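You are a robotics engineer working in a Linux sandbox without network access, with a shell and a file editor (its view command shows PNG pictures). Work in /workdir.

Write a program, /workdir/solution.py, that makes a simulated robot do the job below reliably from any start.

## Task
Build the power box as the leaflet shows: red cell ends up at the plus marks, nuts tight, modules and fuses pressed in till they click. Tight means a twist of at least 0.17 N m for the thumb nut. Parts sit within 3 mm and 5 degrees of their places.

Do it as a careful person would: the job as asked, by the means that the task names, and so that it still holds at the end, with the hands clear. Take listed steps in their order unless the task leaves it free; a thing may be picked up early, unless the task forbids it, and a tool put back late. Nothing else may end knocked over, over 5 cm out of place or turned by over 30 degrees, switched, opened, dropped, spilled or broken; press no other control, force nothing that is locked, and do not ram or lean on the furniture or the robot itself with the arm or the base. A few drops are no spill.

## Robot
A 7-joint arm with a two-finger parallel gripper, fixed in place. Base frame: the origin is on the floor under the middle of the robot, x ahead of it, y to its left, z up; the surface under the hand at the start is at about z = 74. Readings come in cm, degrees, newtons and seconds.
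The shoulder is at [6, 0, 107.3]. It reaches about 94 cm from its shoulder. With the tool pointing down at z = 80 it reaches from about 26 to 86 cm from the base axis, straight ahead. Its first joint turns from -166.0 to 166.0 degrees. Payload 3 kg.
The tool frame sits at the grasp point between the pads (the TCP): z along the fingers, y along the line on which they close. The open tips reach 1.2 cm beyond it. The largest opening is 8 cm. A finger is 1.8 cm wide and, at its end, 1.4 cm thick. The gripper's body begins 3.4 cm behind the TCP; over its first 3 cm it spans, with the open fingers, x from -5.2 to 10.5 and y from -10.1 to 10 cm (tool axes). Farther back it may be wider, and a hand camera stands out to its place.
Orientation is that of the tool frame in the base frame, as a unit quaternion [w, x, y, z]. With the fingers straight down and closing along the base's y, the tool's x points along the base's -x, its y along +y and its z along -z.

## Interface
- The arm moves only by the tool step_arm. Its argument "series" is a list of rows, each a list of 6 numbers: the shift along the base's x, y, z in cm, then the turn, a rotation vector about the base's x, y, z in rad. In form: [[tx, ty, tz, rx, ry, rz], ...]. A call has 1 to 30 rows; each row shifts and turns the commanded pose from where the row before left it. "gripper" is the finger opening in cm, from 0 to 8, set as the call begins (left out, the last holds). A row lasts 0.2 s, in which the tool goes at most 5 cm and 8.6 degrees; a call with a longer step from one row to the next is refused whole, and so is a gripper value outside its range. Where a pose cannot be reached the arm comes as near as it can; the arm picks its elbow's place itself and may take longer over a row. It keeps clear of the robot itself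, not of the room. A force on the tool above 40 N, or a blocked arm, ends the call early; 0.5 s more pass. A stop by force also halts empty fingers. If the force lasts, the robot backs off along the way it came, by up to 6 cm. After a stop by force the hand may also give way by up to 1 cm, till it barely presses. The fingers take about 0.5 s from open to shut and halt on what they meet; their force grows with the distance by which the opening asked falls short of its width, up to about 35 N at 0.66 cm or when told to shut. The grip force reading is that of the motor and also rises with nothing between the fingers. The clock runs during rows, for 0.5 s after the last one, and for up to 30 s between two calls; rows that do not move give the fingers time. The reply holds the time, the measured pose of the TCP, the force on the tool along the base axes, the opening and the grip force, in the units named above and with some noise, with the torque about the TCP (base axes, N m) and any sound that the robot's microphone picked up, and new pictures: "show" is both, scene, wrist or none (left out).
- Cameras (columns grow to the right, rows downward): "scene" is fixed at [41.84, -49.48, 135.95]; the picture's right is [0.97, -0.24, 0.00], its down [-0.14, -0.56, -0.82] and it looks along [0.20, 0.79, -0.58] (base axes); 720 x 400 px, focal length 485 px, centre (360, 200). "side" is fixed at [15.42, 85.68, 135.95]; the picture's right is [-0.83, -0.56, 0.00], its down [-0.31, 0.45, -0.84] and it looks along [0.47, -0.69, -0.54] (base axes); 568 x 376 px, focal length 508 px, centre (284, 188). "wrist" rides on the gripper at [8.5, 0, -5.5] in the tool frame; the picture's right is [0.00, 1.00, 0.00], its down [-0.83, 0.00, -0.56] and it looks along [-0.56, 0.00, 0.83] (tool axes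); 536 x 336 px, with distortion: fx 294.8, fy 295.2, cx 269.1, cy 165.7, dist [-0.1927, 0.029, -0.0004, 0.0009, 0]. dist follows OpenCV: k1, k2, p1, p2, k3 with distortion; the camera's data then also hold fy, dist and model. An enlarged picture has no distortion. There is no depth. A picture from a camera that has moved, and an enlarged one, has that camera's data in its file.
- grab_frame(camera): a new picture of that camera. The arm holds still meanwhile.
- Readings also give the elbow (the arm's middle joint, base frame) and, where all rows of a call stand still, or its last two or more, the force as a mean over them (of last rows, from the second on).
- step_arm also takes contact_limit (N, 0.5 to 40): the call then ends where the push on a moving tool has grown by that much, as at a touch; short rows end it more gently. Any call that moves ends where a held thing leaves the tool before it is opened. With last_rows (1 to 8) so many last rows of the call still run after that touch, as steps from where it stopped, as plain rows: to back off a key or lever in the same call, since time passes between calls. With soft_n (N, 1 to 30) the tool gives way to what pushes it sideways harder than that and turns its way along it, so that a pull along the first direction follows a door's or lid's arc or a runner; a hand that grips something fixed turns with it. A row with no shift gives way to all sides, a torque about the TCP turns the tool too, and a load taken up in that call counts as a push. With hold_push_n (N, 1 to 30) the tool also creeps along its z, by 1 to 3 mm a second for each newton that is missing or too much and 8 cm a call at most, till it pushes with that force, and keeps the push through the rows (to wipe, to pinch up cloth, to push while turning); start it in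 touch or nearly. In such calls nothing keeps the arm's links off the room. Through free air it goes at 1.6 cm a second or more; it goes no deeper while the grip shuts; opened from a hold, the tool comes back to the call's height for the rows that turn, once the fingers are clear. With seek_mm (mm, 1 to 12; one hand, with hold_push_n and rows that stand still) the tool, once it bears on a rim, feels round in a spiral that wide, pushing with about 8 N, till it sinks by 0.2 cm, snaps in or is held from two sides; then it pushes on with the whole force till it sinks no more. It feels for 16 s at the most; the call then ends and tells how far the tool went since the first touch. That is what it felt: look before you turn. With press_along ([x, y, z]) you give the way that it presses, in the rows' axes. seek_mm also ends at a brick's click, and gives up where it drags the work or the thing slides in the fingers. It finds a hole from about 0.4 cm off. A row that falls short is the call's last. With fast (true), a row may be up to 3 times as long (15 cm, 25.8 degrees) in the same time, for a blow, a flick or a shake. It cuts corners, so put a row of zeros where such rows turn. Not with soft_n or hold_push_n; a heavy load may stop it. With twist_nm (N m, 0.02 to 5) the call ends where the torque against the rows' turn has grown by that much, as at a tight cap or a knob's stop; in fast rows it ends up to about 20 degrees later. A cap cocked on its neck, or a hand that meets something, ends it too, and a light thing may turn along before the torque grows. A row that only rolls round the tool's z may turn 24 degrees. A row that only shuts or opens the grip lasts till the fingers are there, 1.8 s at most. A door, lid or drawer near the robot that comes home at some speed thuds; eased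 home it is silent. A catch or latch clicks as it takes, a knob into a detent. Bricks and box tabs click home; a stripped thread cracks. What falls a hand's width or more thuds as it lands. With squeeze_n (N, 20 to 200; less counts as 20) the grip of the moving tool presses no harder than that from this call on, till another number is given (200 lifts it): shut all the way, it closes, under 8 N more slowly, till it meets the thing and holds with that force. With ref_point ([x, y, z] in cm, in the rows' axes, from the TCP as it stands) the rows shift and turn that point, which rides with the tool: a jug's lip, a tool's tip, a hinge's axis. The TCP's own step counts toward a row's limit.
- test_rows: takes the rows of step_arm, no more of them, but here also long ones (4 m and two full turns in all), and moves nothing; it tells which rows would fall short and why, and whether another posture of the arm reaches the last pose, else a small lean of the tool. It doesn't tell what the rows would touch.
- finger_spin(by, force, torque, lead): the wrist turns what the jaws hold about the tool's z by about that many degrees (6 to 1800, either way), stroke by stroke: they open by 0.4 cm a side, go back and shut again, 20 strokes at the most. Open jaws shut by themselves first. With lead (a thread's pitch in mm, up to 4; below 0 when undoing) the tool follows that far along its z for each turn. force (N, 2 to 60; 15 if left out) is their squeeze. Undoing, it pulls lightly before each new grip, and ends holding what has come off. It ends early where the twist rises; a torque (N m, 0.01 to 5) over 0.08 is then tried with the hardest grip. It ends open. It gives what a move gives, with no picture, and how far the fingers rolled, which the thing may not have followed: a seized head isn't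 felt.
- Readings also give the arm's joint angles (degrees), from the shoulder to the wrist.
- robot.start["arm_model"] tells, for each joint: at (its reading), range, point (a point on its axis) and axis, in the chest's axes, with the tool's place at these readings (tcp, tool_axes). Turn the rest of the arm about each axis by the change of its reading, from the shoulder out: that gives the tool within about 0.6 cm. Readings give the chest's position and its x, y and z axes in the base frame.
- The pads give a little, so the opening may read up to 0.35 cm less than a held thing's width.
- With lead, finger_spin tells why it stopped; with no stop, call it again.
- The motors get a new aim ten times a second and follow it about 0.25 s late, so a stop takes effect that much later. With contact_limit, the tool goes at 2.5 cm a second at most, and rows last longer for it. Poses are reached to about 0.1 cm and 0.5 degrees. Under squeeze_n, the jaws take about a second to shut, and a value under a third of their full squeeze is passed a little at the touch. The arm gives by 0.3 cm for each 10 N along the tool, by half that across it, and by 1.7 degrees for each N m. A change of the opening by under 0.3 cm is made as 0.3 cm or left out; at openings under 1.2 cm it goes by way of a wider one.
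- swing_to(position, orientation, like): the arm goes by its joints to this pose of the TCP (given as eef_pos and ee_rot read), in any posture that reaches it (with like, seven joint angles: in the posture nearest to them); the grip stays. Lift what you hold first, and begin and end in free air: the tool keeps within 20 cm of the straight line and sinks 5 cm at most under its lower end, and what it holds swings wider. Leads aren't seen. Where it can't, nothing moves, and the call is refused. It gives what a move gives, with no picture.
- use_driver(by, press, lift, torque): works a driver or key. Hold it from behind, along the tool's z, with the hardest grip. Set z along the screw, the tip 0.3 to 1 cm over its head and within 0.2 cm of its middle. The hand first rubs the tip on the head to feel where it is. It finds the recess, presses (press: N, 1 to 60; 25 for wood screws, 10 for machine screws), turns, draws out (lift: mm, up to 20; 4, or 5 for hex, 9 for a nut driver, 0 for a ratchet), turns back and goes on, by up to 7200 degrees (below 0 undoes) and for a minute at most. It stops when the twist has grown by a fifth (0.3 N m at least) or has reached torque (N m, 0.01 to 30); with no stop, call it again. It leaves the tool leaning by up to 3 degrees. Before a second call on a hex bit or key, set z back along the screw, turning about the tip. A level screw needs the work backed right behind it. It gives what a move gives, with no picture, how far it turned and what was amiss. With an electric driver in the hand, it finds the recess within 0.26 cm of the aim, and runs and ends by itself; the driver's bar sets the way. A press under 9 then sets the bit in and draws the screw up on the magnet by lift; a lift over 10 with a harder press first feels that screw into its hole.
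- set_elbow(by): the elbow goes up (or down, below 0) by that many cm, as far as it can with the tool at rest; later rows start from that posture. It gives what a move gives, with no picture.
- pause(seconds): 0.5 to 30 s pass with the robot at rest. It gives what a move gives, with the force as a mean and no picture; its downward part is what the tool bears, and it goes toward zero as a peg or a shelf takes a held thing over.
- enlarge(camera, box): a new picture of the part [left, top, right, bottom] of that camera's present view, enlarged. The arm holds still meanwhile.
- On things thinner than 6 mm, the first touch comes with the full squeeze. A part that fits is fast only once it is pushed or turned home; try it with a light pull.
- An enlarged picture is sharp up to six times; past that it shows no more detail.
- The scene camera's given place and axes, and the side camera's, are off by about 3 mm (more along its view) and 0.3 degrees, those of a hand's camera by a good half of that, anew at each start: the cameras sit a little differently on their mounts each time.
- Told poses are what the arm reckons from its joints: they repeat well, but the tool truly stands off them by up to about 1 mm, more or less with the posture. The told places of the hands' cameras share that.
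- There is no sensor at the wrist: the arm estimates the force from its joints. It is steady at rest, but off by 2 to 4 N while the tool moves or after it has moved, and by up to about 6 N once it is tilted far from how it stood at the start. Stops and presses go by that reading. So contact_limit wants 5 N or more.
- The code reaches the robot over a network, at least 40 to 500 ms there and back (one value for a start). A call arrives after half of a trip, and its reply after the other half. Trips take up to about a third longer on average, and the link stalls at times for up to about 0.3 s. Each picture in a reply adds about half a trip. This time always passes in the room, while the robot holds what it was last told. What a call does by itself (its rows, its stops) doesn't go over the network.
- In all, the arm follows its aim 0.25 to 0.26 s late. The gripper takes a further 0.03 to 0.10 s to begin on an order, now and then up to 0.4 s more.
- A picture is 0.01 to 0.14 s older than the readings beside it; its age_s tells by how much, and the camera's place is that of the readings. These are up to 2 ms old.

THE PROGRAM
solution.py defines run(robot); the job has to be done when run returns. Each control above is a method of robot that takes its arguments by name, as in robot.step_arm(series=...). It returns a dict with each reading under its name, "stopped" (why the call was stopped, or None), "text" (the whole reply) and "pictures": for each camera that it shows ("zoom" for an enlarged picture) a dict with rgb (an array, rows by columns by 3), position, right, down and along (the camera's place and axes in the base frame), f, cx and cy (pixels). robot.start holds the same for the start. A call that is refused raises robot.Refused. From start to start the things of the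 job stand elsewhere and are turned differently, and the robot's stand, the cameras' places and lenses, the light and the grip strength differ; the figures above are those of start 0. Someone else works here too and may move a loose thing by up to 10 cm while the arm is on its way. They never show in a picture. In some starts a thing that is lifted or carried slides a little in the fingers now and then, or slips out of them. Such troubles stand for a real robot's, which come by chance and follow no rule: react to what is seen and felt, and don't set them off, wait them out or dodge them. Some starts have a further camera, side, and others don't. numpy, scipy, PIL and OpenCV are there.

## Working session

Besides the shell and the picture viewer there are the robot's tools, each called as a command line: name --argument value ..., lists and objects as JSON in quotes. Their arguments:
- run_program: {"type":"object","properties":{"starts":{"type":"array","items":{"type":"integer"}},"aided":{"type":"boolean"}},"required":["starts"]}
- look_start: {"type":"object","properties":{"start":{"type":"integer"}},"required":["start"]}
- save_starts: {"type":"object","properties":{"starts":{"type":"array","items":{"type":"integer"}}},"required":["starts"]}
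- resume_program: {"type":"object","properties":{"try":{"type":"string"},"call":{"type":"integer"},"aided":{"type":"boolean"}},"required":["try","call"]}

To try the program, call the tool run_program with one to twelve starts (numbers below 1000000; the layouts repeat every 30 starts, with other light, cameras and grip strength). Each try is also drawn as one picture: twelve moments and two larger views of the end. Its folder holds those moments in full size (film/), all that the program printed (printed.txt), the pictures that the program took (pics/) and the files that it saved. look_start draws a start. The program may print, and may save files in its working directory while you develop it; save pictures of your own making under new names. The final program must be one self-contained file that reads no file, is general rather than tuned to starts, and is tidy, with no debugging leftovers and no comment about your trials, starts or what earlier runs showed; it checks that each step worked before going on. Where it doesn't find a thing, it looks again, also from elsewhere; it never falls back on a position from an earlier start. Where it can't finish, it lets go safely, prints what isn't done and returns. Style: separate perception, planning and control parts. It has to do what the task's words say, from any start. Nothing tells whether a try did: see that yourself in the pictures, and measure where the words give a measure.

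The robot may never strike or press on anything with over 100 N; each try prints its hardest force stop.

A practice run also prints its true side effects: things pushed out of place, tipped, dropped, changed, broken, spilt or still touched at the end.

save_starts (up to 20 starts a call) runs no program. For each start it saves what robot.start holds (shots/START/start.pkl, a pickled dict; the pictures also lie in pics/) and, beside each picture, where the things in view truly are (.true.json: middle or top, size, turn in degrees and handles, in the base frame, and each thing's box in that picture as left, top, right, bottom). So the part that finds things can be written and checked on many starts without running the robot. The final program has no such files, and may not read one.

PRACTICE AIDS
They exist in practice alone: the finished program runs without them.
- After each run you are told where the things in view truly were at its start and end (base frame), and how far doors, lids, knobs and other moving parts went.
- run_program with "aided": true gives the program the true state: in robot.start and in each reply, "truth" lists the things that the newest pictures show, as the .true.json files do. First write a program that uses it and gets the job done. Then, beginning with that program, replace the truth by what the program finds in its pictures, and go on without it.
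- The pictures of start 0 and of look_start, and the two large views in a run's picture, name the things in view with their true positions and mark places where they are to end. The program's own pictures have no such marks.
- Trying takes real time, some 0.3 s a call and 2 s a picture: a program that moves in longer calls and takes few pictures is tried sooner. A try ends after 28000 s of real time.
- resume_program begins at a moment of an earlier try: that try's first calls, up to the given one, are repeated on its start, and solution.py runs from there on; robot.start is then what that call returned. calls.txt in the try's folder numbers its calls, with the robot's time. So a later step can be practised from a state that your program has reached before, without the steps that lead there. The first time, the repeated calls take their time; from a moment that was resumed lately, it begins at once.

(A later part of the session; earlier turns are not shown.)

```bash
cd /workdir && cat src/45_scene.py src/47_checks.py src/50_kinematics.py src/55_room.py
```

```text
# ======================================================================================
# Perception: what is known of the scene
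# ======================================================================================

class Part:
    """A thing with its pose. 'seat' is its pose in the case's frame once it is built in."""

    def __init__(self, kind, where):
        self.kind, self.pose, self.seat, self.sharpness = kind, where, None, 0.0

    @property
    def body(self):
        return self.kind.solids, self.pose

    @property
    def middle(self):
        return apply(self.pose, self.kind.middle)

    @property
    def upright(self):
        return self.pose[2, 2] > 0.9

    def surroundings(self, factor):
        """The corners of a box that is larger than the part by a factor."""
        return self.middle + factor * (apply(self.pose, self.kind.corners) - self.middle)


def settled(view, kind, where, others, reach=0.4):
    """A resting thing's pose fitted to its edges, and their support."""
    turning = 8.0 if kind.period or abs(where[2, 2]) < 0.9 else 1e-3
    where, support = fit(view, kind.solids, where, (0.6, 0.6, 1e-3, 1e-3, 1e-3, turning), others, reach, within=0.07)
    return blades_matched(view, where, others) if kind in FUSES else where, support


class Scene:
    """The things on the table, kept up to date from the pictures.

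    'held' is the part in the fingers, and 'hold' is the tool's pose in that part's frame.
    """

    def __init__(self, table):
        self.table, self.parts, self.case = table, [], Part(CASE, np.eye(4))
        self.footprints, self.vanished = [], []
        self.held, self.hold = None, None

    def of(self, kind):
        return [part for part in self.parts if part.kind is kind]

    def built(self):
        return [part for part in self.parts if part.seat is not None]

    def located(self):
        """The things whose places are known; while the case is missing, so are the parts in it."""
        return [part for part in self.parts if part.seat is None or self.case in self.parts]

    def loose(self, kind):
        return [part for part in self.of(kind) if part.seat is None]

    def nearest(self, kind, point, within):
        near = [part for part in self.loose(kind) if np.linalg.norm(part.middle - point) < within]
        return min(near, key=lambda part: np.linalg.norm(part.middle - point), default=None)

    def missing(self):
        return [kind for kind in KINDS if len(self.of(kind)) < kind.count]

    def on_table(self, spots):
        """Which spots lie between the places where things have been seen to rest."""
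        sides = ConvexHull(np.array(self.footprints)).equations
        return (spots @ sides[:, :2].T + sides[:, 2]).max(1) < 2.0

    def forget(self, part):
        self.parts.remove(part)
        self.vanished.append(part.middle)

    def track(self, tool):
        if self.held:
            self.held.pose = tool @ inverse(self.hold)

    def hidden_share(self, part, eye):
        """The share of a part that other things hide from a point."""
        points, hidden = apply(part.pose, part.kind.skin[::5]), False
        for other in self.parts:
            local = inverse(other.pose)
            for solid in other.kind.body if other is not part else ():
                hidden = hidden | (solid.entry(apply(local, eye), (points - eye) @ other.pose[:3, :3]) < 1.0)
        return np.mean(hidden)

    def place_case(self, where):
        self.case.pose = where
        for part in self.built():
            part.pose = where @ part.seat

    def build_in(self, part, place):
        part.seat, part.pose = place, self.case.pose @ place

    def bodies(self, view, but=None):
        """The bodies that may show in a view, with the fingers."""
        bodies = [view.fingers]
        for part in self.located():
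            pixels = view.project(apply(part.pose, part.kind.corners))
            if part is not but and (pixels.max(0) > 0).all() and (pixels.min(0) < view.size).all():
                bodies.append(part.body)
        return bodies

    def bases(self):
        """The things that a part may come to rest on, the highest first."""
        return [part for part in self.built() if part.kind is PLATE] + self.of(CASE) + self.of(HOLDER)

    def grounds(self, kind, rest):
        """The levels on which a thing may rest, each with the thing under it, or None for the table."""
        in_slot = kind in FUSES and rest[2, 2] > 0.9
        tops = {PLATE: PLATE_HEIGHT, CASE: DECK, HOLDER: HOLDER_FLOOR if in_slot else HOLDER_TOP}
        return [(self.table, None)] + [(base.pose[2, 3] + tops[base.kind], base) for base in self.bases() if kind in GRIPS]

    def base_under(self, point):
        for base in self.bases():
            local = apply(inverse(base.pose), point)
            if (np.abs(local[:2]) < base.kind.corners.max(0)[:2]).all() and local[2] > -0.1:
                return base
        return None

    def has_room_for(self, kind, where):
        """Whether a thing could lie there without being inside a known one."""
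        points, base = apply(where, kind.points[::4]), self.base_under(apply(where, kind.middle))
        return all(solid.distance(apply(inverse(part.pose), points)).min() > -0.45 for part in self.located()
                   if part is not base and np.linalg.norm(part.middle - points[0]) < part.kind.radius + 2 * kind.radius
                   for solid in part.kind.body)

    def suspects(self, view, width, family, pixel):
        """The kinds that a patch of colour may belong to. Small things are looked for only once the case is known."""
        spot = view.on_level(pixel, self.table + 1.0)
        large = [kind for kind in LARGE_KINDS if not self.of(kind) and FAMILIES[family] == "yellow"]
        small = [kind for kind in KINDS if kind not in LARGE_KINDS and family in kind.families and width < 2.5 * kind.radius
                 and sum(part.kind is kind for part in self.built()) < kind.count]
        return large + (small if self.of(CASE) and view.scale(spot) > 6.0 and np.linalg.norm(spot[:2]) < 100.0 else [])

    def identify(self, evidence, width, family, pixel):
        """The thing that best accounts for a patch of colour, or None."""
        view, guesses = evidence.view, []
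        for kind in self.suspects(view, width, family, pixel):
            for rest in kind.rests:
                for level, base in self.grounds(kind, rest):
                    if base is None or base in [self.base_under(view.on_level(pixel, level + up)) for up in (0.0, 2.0)]:
                        usual = level < self.table + 1.0 and (kind is CELL or rest is kind.rests[0] or kind in FUSES and rest is kind.rests[2])
                        guesses += [(score, kind, where, usual) for score, where in evidence.guesses(kind, rest, level, family, pixel)
                                    if self.base_under(apply(where, kind.middle)) is base]
        guesses.sort(key=lambda guess: -guess[0] * (1.15 if guess[3] else 1.0))
        others, rated, fits = self.bodies(view), [], 0
        for score, kind, where, usual in guesses[:16]:
            quality, share = evidence.match(kind, where)
            if fits == 7 or rated and score < 0.75 * rated[0][1]:
                break
            if (quality > (0.15 if usual else 0.45) and share > (0.25 if kind in LARGE_KINDS else 0.55 if usual else 0.8)
                    and evidence.clutter(kind, where) < 0.4 and self.has_room_for(kind, where)):
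                if kind is USB and where[2, 2] > 0.9:
                    where = sockets_matched(view, fit(view, USB.body, where, (0.5, 0.5) + (1e-3,) * 4, others)[0])
                fittings = [(part.kind.solids, where @ part.seat) for part in self.built() if kind is CASE]
                where, support = settled(view, kind, where, others + fittings, 0.3 + 0.04 * kind.radius)
                blades = 0.4 * blade_evidence(view, where, others) if kind in FUSES else 0.0
                fits += 1
                if support + blades > (0.3 if kind is LEAFLET else 0.55 if usual else 0.7):
                    rated.append((score / guesses[0][0] + support + blades + 0.15 * usual, score, Part(kind, where)))
                self.log.append((kind.name, where, score, quality, share, support, blades, evidence.clutter(kind, where)))
        return max(rated, key=lambda entry: entry[0])[2] if rated else None

    def refit_case(self, view):
        """Corrects the case's pose from a close view; says whether it is still there."""
        where, support = fit(view, CASE.solids, self.case.pose, (0.15, 0.15, 1e-3, 1e-3, 1e-3, 0.4), self.bodies(view, self.case), 0.3)
        LOG.append(('case', (where, support)))
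        if support > 0.35:
            self.place_case(where)
        return support > 0.25

    def confirm(self, evidence, part):
        """Checks a known thing against a picture and refines its pose. None where too little of it shows."""
        view, others = evidence.view, self.bodies(evidence.view, part)
        evidence.discount(others)
        quality, share = evidence.match(part.kind, part.pose)
        sharpness = view.scale(part.middle) * share
        if share < (0.25 if part.kind in LARGE_KINDS else 0.7) or sharpness < 6.0 and part.kind not in LARGE_KINDS:
            return None
        finer = sharpness > min(0.8 * part.sharpness, 12.0)
        if quality > 0.5 and not finer:
            return True
        where, support = settled(view, part.kind, part.pose, others)
        quality = evidence.match(part.kind, where)[0]
        self.log.append(('confirm ' + part.kind.name, where, 0, quality, share, support, 0, 0))
        if support > (0.3 if part.kind is LEAFLET else 0.5) and quality > 0.0:
            if finer or apart(where, part.pose)[0] > 0.3:
                part.pose, part.sharpness = where, sharpness
            self.footprints += list(apply(where, part.kind.corners[::7])[:, :2]) * (part.kind is not LEAFLET)
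            return True
        return False if finer or quality < 0.0 else None

    def update(self, view, doubted=None):
        """Takes in a picture: drops what is no longer in its place and adds what is new.

        A doubted part is identified afresh; only if that fails is it checked as it was known.
        """
        evidence = Evidence(view, self.table)
        self.log = []
        if doubted:
            self.parts.remove(doubted)
            self.discover(evidence)
            if not any(np.linalg.norm(part.middle - doubted.middle) < 1.8 for part in self.parts):
                self.parts.append(doubted)
        for part in [p for p in self.parts if p.seat is None and p is not self.held]:
            if self.confirm(evidence, part) is False:
                self.forget(part)
            self.place_case(self.case.pose)
        self.discover(evidence)

    def discover(self, evidence):
        """Adds the things that account for the colours which the known ones do not."""
        view, tried = evidence.view, []
        evidence.discount(self.bodies(view))
        for width, family, pixel in evidence.anchors()[:80]:
            spot = view.on_level(pixel, self.table)
            if not evidence.unexplained(family, pixel) or any(f == family and np.linalg.norm(s - spot) < 2.5 for f, s in tried):
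                continue
            tried.append((family, spot))
            part = self.identify(evidence, width, family, pixel)
            if part:
                if part.kind is CASE:
                    self.place_case(part.pose)
                    part, tried = self.case, []
                part.sharpness = view.scale(part.middle) * evidence.match(part.kind, part.pose)[1]
                self.parts.append(part)
                evidence.discount(self.bodies(view))


# ======================================================================================
# Perception: close looks at the work
# ======================================================================================

def plus_wells(views, case):
    """For each post, the well beside it whose mark is the red plus."""
    grid = np.mgrid[-0.4:0.4:5j, -0.4:0.4:5j].reshape(2, -1).T

    def redness(view, x, y):
        pixels = view.project(apply(case, np.c_[grid + (x, y), np.full(len(grid), DECK)]))
        red, green, _ = sample(view.rgb, pixels[None])[0].T
        return np.mean((red - green) / (red + green + 1.0))

    sides = [np.median([redness(view, x, 5.1) - redness(view, x, -5.1) for view in views]) for x in POST_X]
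    return [(x, y) for x, y in WELLS if y * sides[POST_X.index(x)] > 0]


def held_pose(view, kind, expected, tool, others):
    """The pose of a part between the fingers, where it may have slid down and turned; and its edges' support.

    Bare metal mirrors what is near it, so its edges are left out.
    """
    solids = [Solid(s.vertices, "unknown") if s.colour in ("steel", "brass") else s for s in kind.solids]
    axes, spin = tool[:3, :3], 4.0 if kind is USB else 0.5
    best = fit(view, solids, expected, (0.1, 0.03, 0.06, 0.3, 0.5, spin), others, 0.2, axes)
    LOG.append(('tight', best))
    if best[1] < 0.85:
        guesses = [nudged(tool, np.r_[0, 0, -drop, axes @ (0, np.radians(angle), 0)]) @ inverse(tool) @ expected
                   for drop, angle in ((0.3, 0), (0.55, 0), (0.8, 0), (0.45, 6), (0.45, -6))]
        fits = [fit(view, solids, guess, (0.15, 0.03, 0.15, 0.3, 3.0, spin), others, 0.3, axes) for guess in guesses]
        slid = [(where, support) for where, support in fits if support > max(0.75, best[1] + 0.1)
                and apply(where, kind.middle)[2] < apply(expected, kind.middle)[2] - 0.25]
        best = max(slid, key=lambda result: result[1], default=best)
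        LOG.extend([('slid', best)] * bool(slid))
    return best


def seated_pose(view, kind, place, heights, others):
    """The pose of a part that is in its place but may stand proud or be turned; and its edges' support."""
    freedom = (0.05, 0.05, 0.5, 0.5, 0.5, 5.0 if kind.period else 1e-3)
    fits = [fit(view, kind.solids, raised(place, height), freedom, others, 0.3) for height in heights]
    return max(fits, key=lambda result: result[1] - 0.05 * (result[0] - place)[2, 3])

# ======================================================================================
# Planning: the arm's joints
# ======================================================================================

DOWNWARD = pose(rotation=np.diag([-1.0, 1.0, -1.0]))


def aimed(yaw, pitch=0.0):
    """The tool pointing down, turned by yaw; a positive pitch lowers the camera's side."""
    return turn(Z, yaw) @ turn(Y, -pitch) @ DOWNWARD


class Kinematics:
    """Predicts the joint angles with which the arm holds a pose or follows a path."""

    def __init__(self, model, chest):
        self.home = np.array(model["at"], float)
        self.low, self.high = np.array(model["range"], float).T
        self.points = np.array(model["point"], float) + chest
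        self.axes = np.array([unit(a) for a in model["axis"]])
        self.cross = np.array([np.cross(np.eye(3), a) for a in self.axes])
        self.squared = self.cross @ self.cross
        self.tool = pose(np.add(model["tcp"], chest), Rotation.from_matrix(np.array(model["tool_axes"]).T).as_matrix())

    def chain(self, joints):
        """The tool's pose, and a point on each joint's axis and that axis."""
        angles = np.radians(joints - self.home)[:, None, None]
        turns = np.eye(3) + np.sin(angles) * self.cross + (1 - np.cos(angles)) * self.squared
        rotation, offset, points, axes = np.eye(3), np.zeros(3), np.empty((7, 3)), np.empty((7, 3))
        for i in range(7):
            points[i], axes[i] = rotation @ self.points[i] + offset, rotation @ self.axes[i]
            rotation = rotation @ turns[i]
            offset = points[i] - rotation @ self.points[i]
        return pose(offset, rotation) @ self.tool, points, axes

    def margin(self, joints):
        """Degrees to the nearest joint limit; a nearly straight elbow counts as one."""
        return min((joints - self.low).min(), (self.high - joints).min(), joints[3] - 30.0)

    def solve(self, goal, joints, rounds=6, relax=False):
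        """Joint angles for a pose by the least change; with relax the elbow seeks an easy place."""
        for left in range(rounds, 0, -1):
            tool, points, axes = self.chain(joints)
            error = difference(tool, goal) * (0.01, 0.01, 0.01, 0.3, 0.3, 0.3)
            size = np.linalg.norm(error)
            if size < 3e-4 and not (relax and left > rounds / 3):
                return joints
            slopes = np.vstack([0.01 * np.cross(axes, tool[:3, 3] - points).T, 0.3 * axes.T])
            solver = slopes.T @ np.linalg.inv(slopes @ slopes.T + 1e-4 * np.eye(6))
            step = np.degrees(solver @ error) * min(1.0, 0.12 / max(size, 1e-9))
            if relax and left > rounds / 3:
                pull = np.clip(self.low + 35 - joints, 0, None) - np.clip(joints - self.high + 35, 0, None)
                pull[2] -= 0.5 * joints[2]
                pull[4] -= 0.1 * joints[4]
                step += np.clip(pull - solver @ (slopes @ pull), -10, 10)
            joints = np.clip(joints + np.clip(step, -25, 25), self.low, self.high)
        return None

    def posture(self, goal):
        """An easy posture for a pose, clear of the joint limits, or None."""
        wrist = goal[:3, 3] - 21.0 * goal[:3, 2]
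        level = turn(np.cross(goal[:3, 2], -Z) + 1e-9 * X, angle_between(goal[:3, 2], -Z)) @ goal
        roll = heading(wrist) - heading(-level[:3, 0])
        middle = (self.low[6] + self.high[6]) / 2
        seed = np.array([heading(wrist), 15.0, 0.0, 115.0, 0.0, 50.0, middle + wrapped(roll - middle)])
        joints = self.solve(goal, np.clip(seed, self.low, self.high), 24, relax=True)
        return joints if joints is not None and self.margin(joints) > 6.0 else None

    def follow(self, path, joints):
        """The joint angles along a path of poses, or None where the arm would not get through."""
        track = []
        for goal in path:
            before, joints = joints, self.solve(goal, joints)
            if joints is None or self.margin(joints) < min(3.0, self.margin(before)) or np.abs(joints - before).max() > 35:
                return None
            track.append(joints)
        return track

    def wrist_balls(self, joints):
        """Balls (centre, radius) that cover the wrist and the forearm."""
        tool, points, axes = self.chain(joints)
        wrist, forearm, side = points[5], axes[4], axes[5]
        return [(tool[:3, 3] - 21.5 * tool[:3, 2], 6.2), (wrist - 1.0 * side, 6.0), (wrist + 6.5 * side, 6.5),
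                (wrist - 10 * forearm + 7 * side, 6.5), (wrist - 20 * forearm + 3 * side, 8.0)]

# ======================================================================================
# Planning: free space
# ======================================================================================

HAND_POINTS = surface_points(HAND, 0.7)
HAND_POINTS = HAND_POINTS[HAND_POINTS[:, 2] > -16.0]
FINGER_POINTS = surface_points(finger_solids(0.0)[2:], 0.22)
HAND_CORNERS, FINGER_CORNERS = [np.vstack([solid.vertices for solid in solids]) for solids in (HAND, finger_solids(0.0))]
BALL_POINTS = np.array([unit(v) for v in itertools.product((-2, -1, 0, 1, 2), (-2, -1, 0, 1, 2), (-2, -1, 0)) if any(v)])


def finger_points(gap):
    one = FINGER_POINTS + (0.0, gap / 2, 0.0)
    return np.vstack([one, one * (1, -1, 1)])


class Room:
    """Maps of how high things stand on the table, each widened by one of the margins."""

    STEP, LOW, HIGH = 0.125, np.array([15.0, -85.0]), np.array([125.0, 95.0])
    MARGINS = (0.125, 0.25, 0.5, 1.0, 1.75)

    def __init__(self, scene, *without):
        self.table = scene.table
        self.shape = ((self.HIGH - self.LOW) / self.STEP).astype(int)
        height = np.zeros(self.shape, np.float32)
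        for part in scene.parts:
            for solid in part.kind.body if part not in without and part is not scene.held else ():
                self.add(height, solid, part.pose)
        self.maps, done = [], 0
        for margin in self.MARGINS:
            for done in range(done + 1, round(margin / self.STEP) + 1):
                height = cv2.dilate(height, cv2.getStructuringElement(cv2.MORPH_RECT if done % 2 else cv2.MORPH_CROSS, (3, 3)))
            self.maps.append(height + np.float32(margin))

    def cells(self, points):
        return np.clip(((points[:, :2] - self.LOW) / self.STEP + 0.5).astype(int), 0, self.shape - 1)

    def add(self, height, solid, where):
        cells = self.cells(apply(where, solid.vertices))
        window = tuple(slice(a, b + 1) for a, b in zip(cells.min(0), cells.max(0)))
        grid = np.mgrid[window].reshape(2, -1).T * self.STEP + self.LOW
        sky = np.r_[grid.mean(0), 1e4]
        rays = np.c_[grid - sky[:2], np.full(len(grid), -sky[2])]
        top = sky[2] * (1 - solid.entry(apply(inverse(where), sky), rays @ where[:3, :3]))
        height[window] = np.maximum(height[window], top.reshape(height[window].shape))

    def margin(self, points):
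        """The widest margin that the points keep from every thing."""
        cells = self.cells(points)
        flat = cells[:, 0] * self.shape[1] + cells[:, 1]
        for margin, heights in zip(self.MARGINS[::-1], self.maps[::-1]):
            if (heights.ravel()[flat] < points[:, 2]).all():
                return margin
        return 0.0

    def clearance(self, tool, gap):
        """The fingers' margin from things; the rest of the hand has to keep twice as much."""
        fingers, hand = apply(tool, finger_points(gap)), apply(tool, HAND_POINTS)
        if fingers[:, 2].min() < self.table + 0.05 or hand[:, 2].min() < self.table + 0.4:
            return 0.0
        wide = self.margin(hand)
        return min(self.margin(fingers), wide if wide > 1.5 else wide / 2) if wide > 0.3 else 0.0

    def takes_wrist(self, balls):
        points = np.vstack([centre + radius * BALL_POINTS for centre, radius in balls])
        return points[:, 2].min() > self.table + 1.0 and self.margin(points) >= 1.0

    def open_ground(self, spots):
        """How far each spot lies from the nearest thing."""
        free = cv2.distanceTransform((self.maps[0] < self.table).astype(np.uint8), cv2.DIST_L2, 5)
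        return free[tuple(self.cells(spots).T)] * self.STEP
```

```bash
cd /workdir && cat src/60_transfers.py src/65_steps.py
```

```text
# ======================================================================================
# Planning: grasps and transfers
# ======================================================================================

AROUND = [turn(Z, a)[:3, 0] for a in range(0, 180, 15)]

# For each kind: the axes on which the fingers may close, its width there, and the heights on
# its own z at which the middle of the pads may lie.
GRIPS = {
    CELL: [(AROUND, 3.2, (0.7, 1.2, 3.5, 5.8, 6.3)), ([Z], 7.0, (3.5,))],
    LINK: [([X], 1.8, (0.9,)), ([Y], 2.8, (1.25, 1.6)), ([Y], 6.6, (0.12,)), ([Z], 1.3, (0.65,))],
    PLATE: [([Y], 3.6, (0.5,)), ([Z], 1.0, (0.5,))],
    NUT: [(AROUND, 2.45, (1.15,))],
    USB: [(AROUND, 3.6, (3.5,))],
    LAMP: [(AROUND, 3.6, (3.5,))],
    **{fuse: [([X], 0.9, (3.0,)), ([Y], 2.9, (3.05,)), ([Z], 3.4, (1.7,))] for fuse in FUSES},
}
UPRIGHT_ONLY, SLIGHT_TILTS = (0,), (0, -6, 6, -12, 12, -18, 18, -24, 24)
ALL_TILTS = SLIGHT_TILTS + (30, -36, 36, -42, 42, -48, 48)
POST_GRIP = (POST_X[1], 0.0, 10.1)   # where the finger tips are when they hold the case by a post
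SAFE_HEIGHT = 20.0               # of the TCP over the table, for swings
FINGER_ROOM = 0.15               # between the lowest corner of a finger and the table


class Grasp:
    """A pose of the tool round a part, with the part's width and the opening to come in with."""

    def __init__(self, tool, hold, width, opening, cost=0.0, joints=None):
        self.tool, self.hold, self.width, self.opening = tool, hold, width, opening
        self.cost, self.joints = cost, joints


class Transfer:
    """A grasp, the pose that the part is to get, and the posture and path for the way there."""

    def __init__(self, grasp, target, joints, path):
        self.grasp, self.target, self.joints, self.path = grasp, target, joints, path


class Drag:
    """The pose and posture in which the fingers take hold of a thing on the table, and the step to slide it by."""

    def __init__(self, tool, joints, step):
        self.tool, self.joints, self.step = tool, joints, step


def pitch_of(tool):
    return np.degrees(np.arctan2(-tool[2, 0], -tool[2, 2]))


def yaw_of(tool):
    return heading(tool[:3, 1]) - 90.0


def tightness(clearance):
    return 1.0 / clearance


def lowest(poses, points):
    """The height of the lowest of the points, at one pose or at each of several."""
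    return (poses[..., 2, :3] @ points.T).min(-1) + poses[..., 2, 3]


def table_lift(tools, table):
    """How much higher the tool has to be for the fingers to clear the table."""
    return np.maximum(0.0, table + FINGER_ROOM - lowest(tools, FINGER_CORNERS))


def fits_round(kind, hold, width):
    """Whether the palm stays off a part, and the fingers touch it nowhere but with their pads."""
    fingers = apply(hold, finger_points(width + 0.3)[::3])
    return (apply(inverse(hold), kind.corners)[:, 2].min() > -2.9
            and all(solid.distance(fingers).min() > 0.08 for solid in kind.body))


def grasps(kind, where, room, tilts):
    """The grasps of a part at a pose that keep clear of the table and of other things."""
    found, ground = [], lowest(where, kind.corners)
    ground += 0.15 * (ground > room.table + 1.0)
    for axes, width, heights in GRIPS[kind]:
        level = [axis for axis in (where[:3, :3] @ a for a in axes) if abs(axis[2]) < 0.135]
        for axis, side, pitch, height in itertools.product(level, (-90, 90), tilts, heights):
            tool = pose(apply(where, height * Z), aimed(heading(axis) + side, pitch)[:3, :3]) @ shift(z=-PAD_MIDDLE)
            lift = table_lift(tool, ground)
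            tool = raised(tool, lift)
            hold = inverse(where) @ tool
            if lift > 0.85 or lowest(tool, HAND_CORNERS) < room.table + 0.4 or not fits_round(kind, hold, width):
                continue
            options = [(tightness(min(room.clearance(tool, width + slack), slack / 2) + 1e-6), -slack)
                       for slack in (2.0, 1.2, 0.8) if width + slack <= 8.0]
            cost, slack = min(options)
            if cost < 5.0:
                lever = np.linalg.norm((apply(where, kind.middle) - tool[:3, 3])[:2])
                found.append(Grasp(tool, hold, width, width - slack, cost + 0.3 * lever))
    return found


class Planner:
    """Finds transfers that the arm can make without touching anything on the way.

    With 'variety' above zero it strays from the cheapest grasp, so that a failed one is not tried over and over.
    """

    def __init__(self, kinematics):
        self.kinematics, self.variety, self.chance = kinematics, 0.0, np.random.default_rng(0)

    def roll(self, tool):
        """The last joint's angle, roughly, and the tool's yaw unwrapped to go with it."""
        bearing = heading(tool[:3, 3] - 21.0 * tool[:3, 2])
        middle = (self.kinematics.low[6] + self.kinematics.high[6]) / 2
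        off = wrapped(bearing - yaw_of(tool) - middle)
        return off, bearing - middle - off

    def strain(self, tool):
        """A cost for poses near the end of the wrist's roll, and for leaning ones."""
        return max(0.0, abs(self.roll(tool)[0]) - 110.0) / 15.0 + (pitch_of(tool) / 35.0) ** 2

    def level_path(self, start, end, level):
        """Up from one pose to a level, across with the wrist turning, and down to another."""
        a, b = [np.r_[t[:2, 3], self.roll(t)[1], pitch_of(t)] for t in (start, end)]
        count = int(max(1, np.ceil(np.linalg.norm(b[:2] - a[:2]) / 3.0), np.ceil(np.linalg.norm(b[2:] - a[2:]) / 7.0)))
        across = [shift(x, y, level) @ aimed(yaw, pitch) for x, y, yaw, pitch in np.linspace(a, b, count + 1)]
        return between(start, across[0], 2.0, 7.0), across[1:], between(across[-1], end, 3.0, 7.0)

    def carry(self, kind, hold, width, start, end, room):
        """The lowest path on which the hand and the part in it clear all things."""
        load = apply(inverse(hold), kind.points[::3])
        for level in max(start[2, 3] + 2.0, end[2, 3]) + np.arange(0.0, 16.0, 1.0):
            up, across, down = self.level_path(start, end, level)
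            way = [p for a, b in zip([up[-1]] + across, across) for p in between(a, b, 1.6, 7.5)]
            if all(room.clearance(p, width) >= 0.5 and room.margin(apply(p, load)) >= 0.5
                   and apply(p, load)[:, 2].min() > room.table + 0.8 for p in way):
                return up + across + down
        return None

    def passes(self, path, joints, room):
        """The posture at the end of a path along which the arm stays clear of its limits and of things; or None."""
        track = self.kinematics.follow(path, joints)
        clear = (track is not None and min(map(self.kinematics.margin, track)) > 6.0
                 and all(room.takes_wrist(self.kinematics.wrist_balls(q)) for q in track[::3] + track[-1:]))
        return track[-1] if clear else None

    def overhead(self, goal, joints, room):
        """The pose at a safe height over a goal with its posture, given a posture near the goal; or None."""
        above = raised(goal, max(0.0, room.table + SAFE_HEIGHT - goal[2, 3]))
        track = self.kinematics.follow(between(self.kinematics.chain(joints)[0], above, 3.0, 7.0), joints)
        return track and (above, track[-1])

    def hover(self, tool, gap, room):
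        """The pose from which the camera checks a part just before the hand takes it."""
        backed_off = raised(tool @ shift(z=-3.0), 3.0)
        return backed_off if room.clearance(backed_off, gap) >= 0.5 else raised(tool, 6.0)

    def entered(self, tool, gap, room):
        """A posture for a pose that the hand can come down to from a safe height; or None."""
        joints = self.kinematics.posture(tool)
        return joints if joints is not None and self.overhead(self.hover(tool, gap, room), joints, room) else None

    def transfer(self, kind, options, targets, room, rise, most_tilt=65.0):
        """The cheapest feasible transfer by one of the grasps to one of the poses of the part.

        The path ends with the part 'rise' above its target.
        """
        targets, known, ranked = np.array(targets), {}, []
        for grasp in options:
            places, whim = targets @ grasp.hold, self.variety * self.chance.random()
            fitting = (np.abs(places[:, 2, 1]) < 0.06) & (-places[:, 2, 2] > np.cos(np.radians(most_tilt)))
            drops = table_lift(places[fitting], room.table)
            clear = (drops < 1.0) & (lowest(places[fitting], HAND_CORNERS) + drops > room.table + 0.4)
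            for target, place, drop in zip(targets[fitting][clear], places[fitting][clear], drops[clear]):
                place = raised(place, drop)
                key = tuple(np.r_[place[:3, 3] * 10, place[:3, :3].ravel() * 30, grasp.width * 10].round())
                if key not in known:
                    known[key] = room.clearance(place, grasp.width + 0.6)
                if known[key] > 0.0:
                    spin = abs(self.roll(place)[0] - self.roll(grasp.tool)[0])
                    cost = grasp.cost + 0.5 * tightness(known[key]) + self.strain(grasp.tool) + self.strain(place)
                    cost += spin / 150.0 + 10.0 * drop
                    ranked.append((cost + whim, len(ranked), grasp, target, place))
        postures, tried = {grasp: grasp.joints for grasp in options if grasp.joints is not None}, 0
        for _, _, grasp, target, place in sorted(ranked):
            if grasp not in postures:
                postures[grasp] = self.entered(grasp.tool, grasp.opening, room)
            key = place.round(1).tobytes()
            if postures[grasp] is not None and key not in postures:
                postures[key] = self.kinematics.posture(place)
            if postures[grasp] is None or postures[key] is None:
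                continue
            path = self.carry(kind, grasp.hold, grasp.width, grasp.tool, raised(place, rise), room)
            joints = self.passes(path + between(path[-1], place, 3.0, 7.0), postures[grasp], room) if path else None
            if joints is not None and self.overhead(raised(place, 1.0), joints, room):
                return Transfer(grasp, target, postures[grasp], path)
            tried += 1
            if tried == 25:
                break
        return None

    def swings_clear(self, start, end, gap, room):
        """Whether the hand stays well away from things while the joints turn evenly."""
        for joints in np.linspace(start, end, int(np.abs(end - start).max() / 6.0) + 2)[1:-1]:
            tool = raised(self.kinematics.chain(joints)[0], -1.5)
            if room.clearance(tool, gap) < 1.5 or not room.takes_wrist(self.kinematics.wrist_balls(joints)):
                return False
        return True

    def easy_posture(self, tool, gap, room, least):
        """A posture for a pose in which the hand keeps a clearance and the arm has room to move."""
        if room.clearance(tool, gap) < least:
            return None
        joints = self.kinematics.posture(tool)
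        if joints is None or self.kinematics.margin(joints) < 10.0 or not room.takes_wrist(self.kinematics.wrist_balls(joints)):
            return None
        return joints

    def viewpoints(self, target, distance, room, turns, pitches):
        """Tool poses and postures from which the camera sees a point over the fingers; one for each turn."""
        for yaw in turns:
            for pitch in pitches:
                tool = aimed(0.5 * heading(target) + yaw, pitch)
                camera = tool @ MOUNT
                sight = unit(camera[:3, :3] @ (0.0, -0.14, 1.0))
                reach = max(distance, (room.table + SAFE_HEIGHT + camera[2, 3] - target[2]) / -sight[2])
                tool[:3, 3] = target - reach * sight - camera[:3, 3]
                joints = self.easy_posture(tool, 8.0, room, 1.75)
                if joints is not None:
                    yield tool, joints
                    break

    def touch(self, top, room, step=np.zeros(3)):
        """A way to set the shut finger tips on a point and slide them by a step; upright where that is in reach."""
        yaws = sorted(range(-120, 121, 15), key=abs)
        for tilts, least in itertools.product((SLIGHT_TILTS[:1], SLIGHT_TILTS[1:]), (1.0, 0.5, 0.25)):
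            for pitch, yaw in itertools.product(tilts, yaws):
                tool = pose(top, aimed(heading(top) + 45.0 + yaw, pitch)[:3, :3]) @ shift(z=-TIP)
                way = between(tool, shift(*step) @ tool, 1.0, 7.0)
                if all(room.clearance(p, 0.0) >= least for p in way):
                    joints = self.easy_posture(tool, 0.0, room, least)
                    if (joints is not None and self.passes(way, joints, room) is not None
                            and self.entered(tool, 0.0, room) is not None):
                        return Drag(tool, joints, step)
        return None


# ======================================================================================
# Planning: the build, and the way of each part to its seat
# ======================================================================================

class Seat:
    """Where a part belongs, in the case's frame.

    The hand brings it from 'rise' above to 'proud' above that place; there it drops in, or is pressed or screwed.
    """

    def __init__(self, name, kind, place, proud, rise):
        self.name, self.kind, self.place, self.proud, self.rise = name, kind, place, proud, rise
        self.rest = kind.rests[0 if place[2, 2] > 0 else 1]

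    def targets(self, case):
        return [case @ shift(z=self.proud) @ self.place @ turn(Z, yaw) for yaw in range(0, 360, self.kind.period or 15)]


def build_steps(plus_wells):
    """The leaflet's steps in their order; within a step the order is free."""
    cell_top = WELL_FLOOR + CELL_LENGTH
    plate_bottom = cell_top + LINK_HEIGHT
    cells = [Seat("a cell with its red end up", CELL, shift(*well, WELL_FLOOR), 0.7, 3.2) if well in plus_wells else
             Seat("a cell with its red end down", CELL, shift(*well, cell_top) @ UPSIDE_DOWN, 0.7, 3.2) for well in WELLS]
    return [cells,
            [Seat("a copper link", LINK, shift(x, 0, cell_top), 0.0, 4.0) for x in POST_X],
            [Seat("the clamp plate", PLATE, shift(np.mean(POST_X), 0, plate_bottom), 0.0, 2.7)],
            [Seat("a thumb nut", NUT, shift(x, 0, plate_bottom + PLATE_HEIGHT), 0.6, 1.2) for x in POST_X],
            [Seat("the " + kind.name, kind, shift(*MODULE_HOLES[kind.name], DECK - MODULE_STEM), 1.15, 2.8) for kind in (USB, LAMP)],
            [Seat("the " + kind.name, kind, shift(*FUSE_SLOTS[kind.name], 2.5), 0.6, 2.3) for kind in FUSES]]


def quarter_turns(where, rest):
    """How many quarter turns of its own z lie between a part's pose and a way of resting."""
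    return round(abs(np.degrees(np.arccos(np.clip(where[2, 2], -1, 1)) - np.arccos(np.clip(rest[2, 2], -1, 1)))) / 90)


def leaning(kind, rest, lean):
    """The poses that lean away from a rest by an angle, and from which the part falls back into it."""
    def tipped(axis, angle):
        return kind.resting(turn(axis, angle) @ rest)

    def height(axis, angle):
        return apply(tipped(axis, angle), kind.middle)[2]

    axes = [rest[:3, :3] @ axis for axis in (X, -X, Y, -Y)]
    return [tipped(a, lean) for a in axes if abs(a[2]) < 0.1 and height(a, 1.3 * lean) > height(a, 1.2 * lean)] if lean else [rest]


class Strategy:
    """Chooses the next transfer: to the seat, or first to a free spot to turn the part or make room."""

    STAGING_RISE = 1.5

    def __init__(self, planner, scene):
        self.planner, self.scene = planner, scene

    def spots(self, room, near, kind, keep_off=0.0):
        """Free places on the table between the things, near a point but some way off it; the best first."""
        grid = np.mgrid[40:76:2.0, -60:70:2.0].reshape(2, -1).T
        away, off, free = np.linalg.norm(grid, axis=1), np.linalg.norm(grid - near[:2], axis=1), room.open_ground(grid)
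        cost = 0.08 * off + 0.05 * np.abs(away - 60.0) - np.minimum(free - kind.radius, 5.0)
        fitting = self.scene.on_table(grid) & (away > 45.0) & (away < 74.0) & (free > kind.radius + 1.0) & (off >= keep_off)
        chosen = []
        for spot in grid[fitting][np.argsort(cost[fitting])]:
            if len(chosen) < 6 and all(np.linalg.norm(spot - other) > 7.0 for other in chosen):
                chosen.append(spot)
        return chosen

    def at_spot(self, spot, rest, yaws=range(0, 360, 15)):
        return [shift(*spot, self.scene.table) @ turn(Z, yaw) @ rest for yaw in yaws]

    def to_seat(self, seat, where, room):
        for tilts in (UPRIGHT_ONLY, SLIGHT_TILTS) if quarter_turns(where, seat.rest) == 0 else ():
            options = grasps(seat.kind, where, room, tilts)
            found = self.planner.transfer(seat.kind, options, seat.targets(self.scene.case.pose), room, seat.rise, 26.0)
            if found:
                return found
        return None

    def to_turn(self, seat, where, room, spots, leans):
        """A transfer that sets the part down a quarter turn nearer to the way it has to sit, or leaning towards that."""
        kind, left = seat.kind, quarter_turns(where, seat.rest)
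        options = grasps(kind, where, room, ALL_TILTS)
        rests = [rest @ turn(Z, roll) for rest in kind.rests if quarter_turns(rest, seat.rest) == left - 1
                 for roll in (range(0, 360, 180 if kind.period else 15) if abs(rest[2, 2]) < 0.5 else (0,))]
        for lean in leans if options else ():
            poses = [where for rest in rests for where in leaning(kind, rest, lean)]
            for spot in spots if poses else ():
                found = self.planner.transfer(kind, options, [t for p in poses for t in self.at_spot(spot, p)], room, self.STAGING_RISE)
                if found:
                    return found
        return None

    def to_open_ground(self, kind, where, room, spots, useful=lambda target, spot: True):
        """A transfer that sets the part down elsewhere as it lies, at a pose that is of use."""
        options = grasps(kind, where, room, ALL_TILTS)
        for spot in spots if options else ():
            yaws = list(range(0, 360, 30))
            while yaws:
                targets = self.at_spot(spot, kind.resting(where), yaws)
                found = self.planner.transfer(kind, options, targets, room, self.STAGING_RISE)
                if found is None:
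                    break
                if useful(found.target, spot):
                    return found
                yaws.pop(int(np.argmin([apart(found.target, target)[1] for target in targets])))
        return None

    def to_free_spot(self, grasp, rest):
        """A transfer that sets the held part down."""
        part, room = self.scene.held, Room(self.scene)
        for spot in self.spots(room, part.middle, part.kind):
            found = self.planner.transfer(part.kind, [grasp], self.at_spot(spot, rest), room, self.STAGING_RISE, 75.0)
            if found:
                return found
        raise Trouble(f"there is no room to set the {part.kind.name} down")

    def by_hand(self, seat, where, room):
        """A part's next transfer, and whether that ends at the seat."""
        found = self.to_seat(seat, where, room)
        if found:
            return found, True
        spots = self.spots(room, where[:3, 3], seat.kind)
        for leans in ((0,), (12, 24, 36)):
            def useful(target, spot):
                return self.to_seat(seat, target, room) or self.to_turn(seat, target, room, [spot], leans)

            found = self.to_turn(seat, where, room, spots, leans) or self.to_open_ground(seat.kind, where, room, spots[:3], useful)
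            if found:
                break
        return found, False

    def drag_clear(self, part, seat):
        """A slide over the table that brings a low part to where it can be picked up, or at least into the open."""
        room = Room(self.scene, part)
        top = np.r_[part.middle[:2], apply(part.pose, part.kind.corners)[:, 2].max()]
        if top[2] > self.scene.table + 3.3:
            return None
        body = part.middle + (apply(part.pose, part.kind.points) - part.middle) * (0.9, 0.9, 1.0)
        ways = [part.pose[:3, 2], -part.pose[:3, 2]] if part.kind is CELL else [turn(Z, a)[:3, 0] for a in range(0, 360, 15)]

        def cost(step):
            end = (top + step)[None, :2]
            return 0.25 * np.linalg.norm(step) + 0.1 * np.linalg.norm(end) - min(room.open_ground(end)[0], 11.0)

        steps = []
        for way in ways:
            for length in np.arange(1.0, 12.5):
                blocked = room.margin(body + length * way + 0.6 * Z) < min(0.25 * (length - 1), 0.5) + 0.01
                if blocked or not self.scene.on_table((top + length * way)[None, :2])[0]:
                    break
                if length % 3 == 0:
                    steps.append(length * way)
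        drags = []
        for step in sorted(steps, key=cost)[:12]:
            drag = self.planner.touch(top, room, step)
            if drag and self.by_hand(seat, shift(*step) @ part.pose, room)[0]:
                return part, drag
            drags += [drag] if drag and cost(step) < cost(0 * step) else []
        return (part, drags[0]) if drags else None

    def out_of_the_way(self, part, point, distance):
        """A transfer that sets a part down at a distance from a point."""
        room = Room(self.scene, part)
        found = self.to_open_ground(part.kind, part.pose, room, self.spots(room, point, part.kind, distance))
        return found and (part, found)

    def move_neighbour(self, part, seat):
        """A transfer of the loose part that keeps the hand from another."""
        others = [p for p in self.scene.parts if p is not part and p.seat is None and p.kind in GRIPS]
        for other in sorted(others, key=lambda p: np.linalg.norm(p.middle - part.middle))[:3]:
            if self.by_hand(seat, part.pose, Room(self.scene, part, other))[0]:
                found = self.out_of_the_way(other, part.middle, 14.0)
                if found:
                    return found
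        return None

    def in_the_way(self, step):
        """The things that the case would run into if it slid by a step."""
        scene, found = self.scene, []
        for part in scene.parts:
            points = apply(part.pose, part.kind.points)
            points = np.vstack([points - share * step for share in (0.5, 1.0)])
            flat = apply(inverse(scene.case.pose), points[points[:, 2] < scene.table + DECK]) * (1, 1, 0)
            if part.seat is None and part is not scene.case and (CASE.body[0].distance(flat) < 1.0).any():
                found.append(part)
        return found

    def move_case(self, part, seat):
        """A pull at a post that slides the case away from a part close behind it, or first a transfer that clears its way."""
        scene, start = self.scene, self.scene.case.pose
        away = heading(scene.case.middle - part.middle)
        steps = [length * turn(Z, away + angle)[:3, 0] for length in (4.5, 9.0) for angle in (0, 25, -25, 50, -50)]
        for step in sorted(steps, key=lambda step: len(self.in_the_way(step)) + np.linalg.norm(step) + 0.1 * step[0]):
            others = self.in_the_way(step)
            if any(p.kind not in GRIPS for p in others) or any(p.kind is PLATE for p in scene.built()):
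                continue
            scene.place_case(shift(*step) @ start)
            helps = self.by_hand(seat, part.pose, Room(scene, part, *others))[0]
            scene.place_case(start)
            if helps and others:
                found = self.out_of_the_way(others[0], scene.case.middle + step, CASE.radius + others[0].kind.radius)
            elif helps:
                found = self.planner.touch(apply(start, POST_GRIP), Room(scene, scene.case, *scene.built()), step)
                found = found and (scene.case, found)
            if helps and found:
                return found
        return None

    def next_move(self, part, seat):
        """The thing to move now, its transfer or drag, and whether that ends at the seat."""
        found, home = self.by_hand(seat, part.pose, Room(self.scene, part))
        if found:
            return part, found, home
        found = self.move_neighbour(part, seat) or self.drag_clear(part, seat) or self.move_case(part, seat)
        if not found:
            raise Trouble(f"the hand cannot get at the {part.kind.name}")
        return *found, False
```

```bash
cd /workdir && cat src/70_arm.py src/75_lookout.py
```

```text
# ======================================================================================
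# Control: the arm, the gripper and the wrist camera
# ======================================================================================

STILL = [0.0] * 6


class Arm:
    """Drives the robot and keeps its latest readings. Moves start from the measured pose."""

    def __init__(self, robot):
        self.robot = robot
        self.kinematics = Kinematics(robot.start["arm_model"], np.array(robot.start["chest position"]))
        self.lens = robot.start["pictures"]["wrist"]
        self.frame = np.array(self.lens["rgb"].shape[1::-1])
        self.gain, self.mounting, self.clicks = None, np.eye(4), 0
        self.read(robot.start)

    def read(self, reply):
        w, x, y, z = reply["ee_rot"]
        self.tool = pose(reply["eef_pos"], Rotation.from_quat([x, y, z, w]).as_matrix())
        self.joints = np.array(reply["joint angles"], float)
        self.gap, self.force = reply["finger_gap"], np.array(reply["ft_force"], float)
        self.stopped, self.text = reply["stopped"], reply["text"]
        self.clicks += any(line.startswith("heard") and ("snap" in line or "click" in line) for line in self.text.splitlines())

    def steps(self, rows, **options):
        """Runs rows of shifts and turns; says whether they all ran."""
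        for first in range(0, len(rows), 30):
            self.read(self.robot.step_arm(series=[[float(v) for v in row] for row in rows[first:first + 30]], **options))
            if self.stopped:
                return False
        return True

    def follow(self, path, **options):
        """Goes through poses, in straight rows from each to the next."""
        poses = [self.tool]
        for goal in path:
            poses += between(poses[-1], goal, 4.5, 8.2)
        return self.steps([difference(a, b) for a, b in zip(poses, poses[1:])], **options)

    def move(self, goal, length=4.0, **options):
        return self.follow(between(self.tool, goal, length, 7.5), **options)

    def lower(self, goal, length, limit, slack, **options):
        """Moves to a pose till the tool bears on something; says whether it came within 'slack' of it.

        The force reading wanders, so a stop is believed only when a second try gets no farther.
        """
        left = np.inf
        while not self.move(goal, length, contact_limit=limit, **options) and apart(self.tool, goal)[0] > slack:
            before, left = left, apart(self.tool, goal)[0]
            if left > before - 0.3:
                break
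        return apart(self.tool, goal)[0] <= slack

    def swing(self, goal, joints):
        x, y, z, w = Rotation.from_matrix(goal[:3, :3]).as_quat().tolist()
        self.read(self.robot.swing_to(position=goal[:3, 3].tolist(), orientation=[w, x, y, z], like=joints.tolist()))
        if apart(self.tool, goal)[0] > 1.0:
            raise Trouble("the arm did not get to where it was sent")

    def grip(self, opening):
        self.steps([STILL] * (2 + int(abs(opening - self.gap) > 1.5)), gripper=float(np.clip(opening, 0.0, 8.0)))

    def spin(self, torque):
        """Screws down what is between the jaws; says whether the twist rose to the torque."""
        for _ in range(4):
            self.read(self.robot.finger_spin(by=900, force=15, torque=torque, lead=1.0))
            if "rose to the torque" in self.text or "hold nothing" in self.text:
                break
        return "rose to the torque" in self.text

    def lens_pixels(self, points):
        """Where points fall in the wrist camera's own, distorted picture."""
        local = apply(inverse(self.tool @ MOUNT @ self.mounting), points)
        flat = np.clip(local[:, :2] / np.maximum(local[:, 2:], 0.5), -1.3, 1.3)
        squared = (flat ** 2).sum(1, keepdims=True)
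        k1, k2 = self.lens["dist"][:2]
        return self.lens["f"] * flat * (1 + k1 * squared + k2 * squared ** 2) + (self.lens["cx"], self.lens["cy"])

    def picture(self, centre, width):
        """An enlarged wrist picture, 'width' pixels of the camera's own wide."""
        size = np.clip(width, self.frame[0] / 6, self.frame[0]) * self.frame / self.frame[0]
        low = np.clip(np.asarray(centre) - size / 2, 0, self.frame - size)
        picture = self.robot.enlarge(camera="wrist", box=[int(v) for v in np.r_[low, low + size]])["pictures"]["zoom"]
        if self.gain is None:
            self.gain = white_balance(picture["rgb"])
        return View(picture, self.gap, self.gain, self.mounting)

    def picture_of(self, points):
        """The most enlarged wrist picture that holds these points."""
        pixels = np.clip(self.lens_pixels(np.asarray(points, float)), 0, self.frame)
        low, high = pixels.min(0), pixels.max(0)
        return self.picture((low + high) / 2, ((high - low + 6) * self.frame[0] / self.frame).max())

    def picture_ahead(self):
        """All that the wrist camera sees over the finger tips."""
        rows = self.lens_pixels(apply(self.tool, [(0.9, 0.0, TIP)]))[0, 1]
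        return self.picture((self.frame[0] / 2, rows / 2), rows * self.frame[0] / self.frame[1])


# ======================================================================================
# Control: getting about and looking round
# ======================================================================================

class Lookout:
    """Takes the hand from place to place, high over the things, and keeps the scene up to date."""

    TURNS = (0, 50, -50, 100, -100, 25, -25, 75, -75)
    PITCHES = (-15, -5, 5, 15, 25, 35)

    def __init__(self, arm, planner, scene):
        self.arm, self.planner, self.scene = arm, planner, scene
        self.not_found = []

    def rise(self):
        left = self.scene.table + SAFE_HEIGHT + CELL_LENGTH * bool(self.scene.held) - self.arm.tool[2, 3]
        if left > 0.5:
            self.arm.move(raised(self.arm.tool, left))

    def travel(self, goal, joints, gap=None):
        """Goes up, swings over to above a pose, and comes down to it gently. 'joints' is a posture near it."""
        arm, room = self.arm, Room(self.scene)
        overhead = self.planner.overhead(goal, joints, room)
        if not overhead:
            raise Trouble("the arm cannot come down there from above")
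        self.rise()
        if not self.planner.swings_clear(arm.joints, overhead[1], arm.gap, room):
            for end in (arm.tool, overhead[0]):
                drawn_in = pose(np.r_[52.0 * unit(end[:2, 3]), self.scene.table + 34.0], aimed(yaw_of(end))[:3, :3])
                posture = arm.kinematics.posture(drawn_in)
                if posture is not None:
                    arm.swing(drawn_in, posture)
        arm.swing(*overhead)
        self.scene.track(arm.tool)
        if gap is not None and not arm.lower(goal, 2.0, 12, 0.5, gripper=float(gap)):
            raise Trouble("the hand met something on its way down")

    def face(self, point, distance, first=0, part=None):
        """Turns the camera on a point, from the side from which a part there shows best."""
        standing = part and part.kind in FUSES and abs(part.pose[2, 2]) > 0.9
        slant = 2 if standing or part and first % 2 else 0
        found, turns, pitches = [], np.roll(self.TURNS, -first), np.roll(self.PITCHES, -slant)
        for tool, joints in self.planner.viewpoints(point, distance, Room(self.scene), turns, pitches):
            found.append((self.scene.hidden_share(part, (tool @ MOUNT)[:3, 3]) if part else 0.0, tool, joints))
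            if found[-1][0] < 0.08:
                break
        if found:
            self.travel(*min(found, key=lambda entry: round(entry[0], 1))[1:])
        return bool(found)

    def look_at(self, point, distance, first=0, part=None):
        if self.face(point, distance, first, part):
            self.scene.update(self.arm.picture_ahead())

    def examine(self, part, first):
        """Looks at a part and all round it; returns it as it is now, or None if it is gone."""
        scene = self.scene
        self.look_at(part.middle, 26.0, first, part)
        part = scene.nearest(part.kind, part.middle, 5.0)
        if part and part.kind in [USB, NUT] + FUSES:
            scene.update(self.arm.picture_of(part.surroundings(2.2)), doubted=part)
            return scene.nearest(part.kind, part.middle, 3.0)
        return part

    def find_case(self):
        for y, first in itertools.product((10.0, 45.0, -30.0), (0, 1)):
            if self.face(np.array([68.0, y, self.scene.table]), 50.0, first):
                self.scene.update(self.arm.picture(self.arm.frame / 2, self.arm.frame[0]))
            if self.scene.of(CASE) and self.scene.of(LEAFLET):
                break
        if not self.scene.of(CASE):
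            raise Trouble("the case is nowhere to be seen")

    def calibrate(self):
        """Finds how the camera sits on the hand and how high the table is; returns the plus wells."""
        arm, scene, pads, views = self.arm, self.scene, [], []
        arm.grip(2.0)
        for first in (0, 3, 4):
            if self.face(scene.case.middle - 1.3 * Z, 30.0, first):
                views.append(arm.picture_of(apply(scene.case.pose, CASE.body[1].vertices * (1.1, 1.15, 1.0))))
                if len(pads) < 2:
                    pads.append((arm.picture_of(apply(arm.tool, [(1.2, y, z) for y in (-3.2, 3.2) for z in (-0.8, 1.6)])), arm.gap))
        if not views:
            raise Trouble("the case is out of reach")
        start = settled(views[0], CASE, scene.case.pose, scene.bodies(views[0], scene.case), 0.8)[0]
        arm.mounting, case, support = calibrate(pads, [(view, scene.bodies(view, scene.case)) for view in views], start)
        LOG.append(('calibrated', (case, support)))
        for part in scene.parts:
            part.pose = raised(part.pose, case[2, 3] - scene.table)
        scene.table = case[2, 3]
        scene.place_case(case)
        return plus_wells(views, case)

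    def search(self, needed):
        """Looks for the missing things: first where any vanished, then all over the table, then from other sides."""
        scene = self.scene
        tiles = [np.array([x, scene.case.middle[1] + y, scene.table]) for x, y in
                 ((76, 0), (76, 33), (48, 33), (48, 0), (48, -33), (76, -33))]
        looks = [(point, 36.0, 0) for point in scene.vanished[::-1][:2]] + [(tile, 41.0, 0) for tile in tiles]
        looks += [(point, 30.0, side) for point in scene.vanished[::-1][:2] for side in (3, 4)]
        looks += [(tile + (3.0 * side, 9.0 * side, 0), 36.0, 1 + (side < 0)) for side in (1, -1) for tile in tiles]
        for point, distance, first in looks:
            if all(kind in self.not_found and kind not in needed for kind in scene.missing()):
                break
            self.look_at(point, distance, first)
        scene.vanished, self.not_found = [], scene.missing()
        if CASE in self.not_found:
            self.find_case()
```

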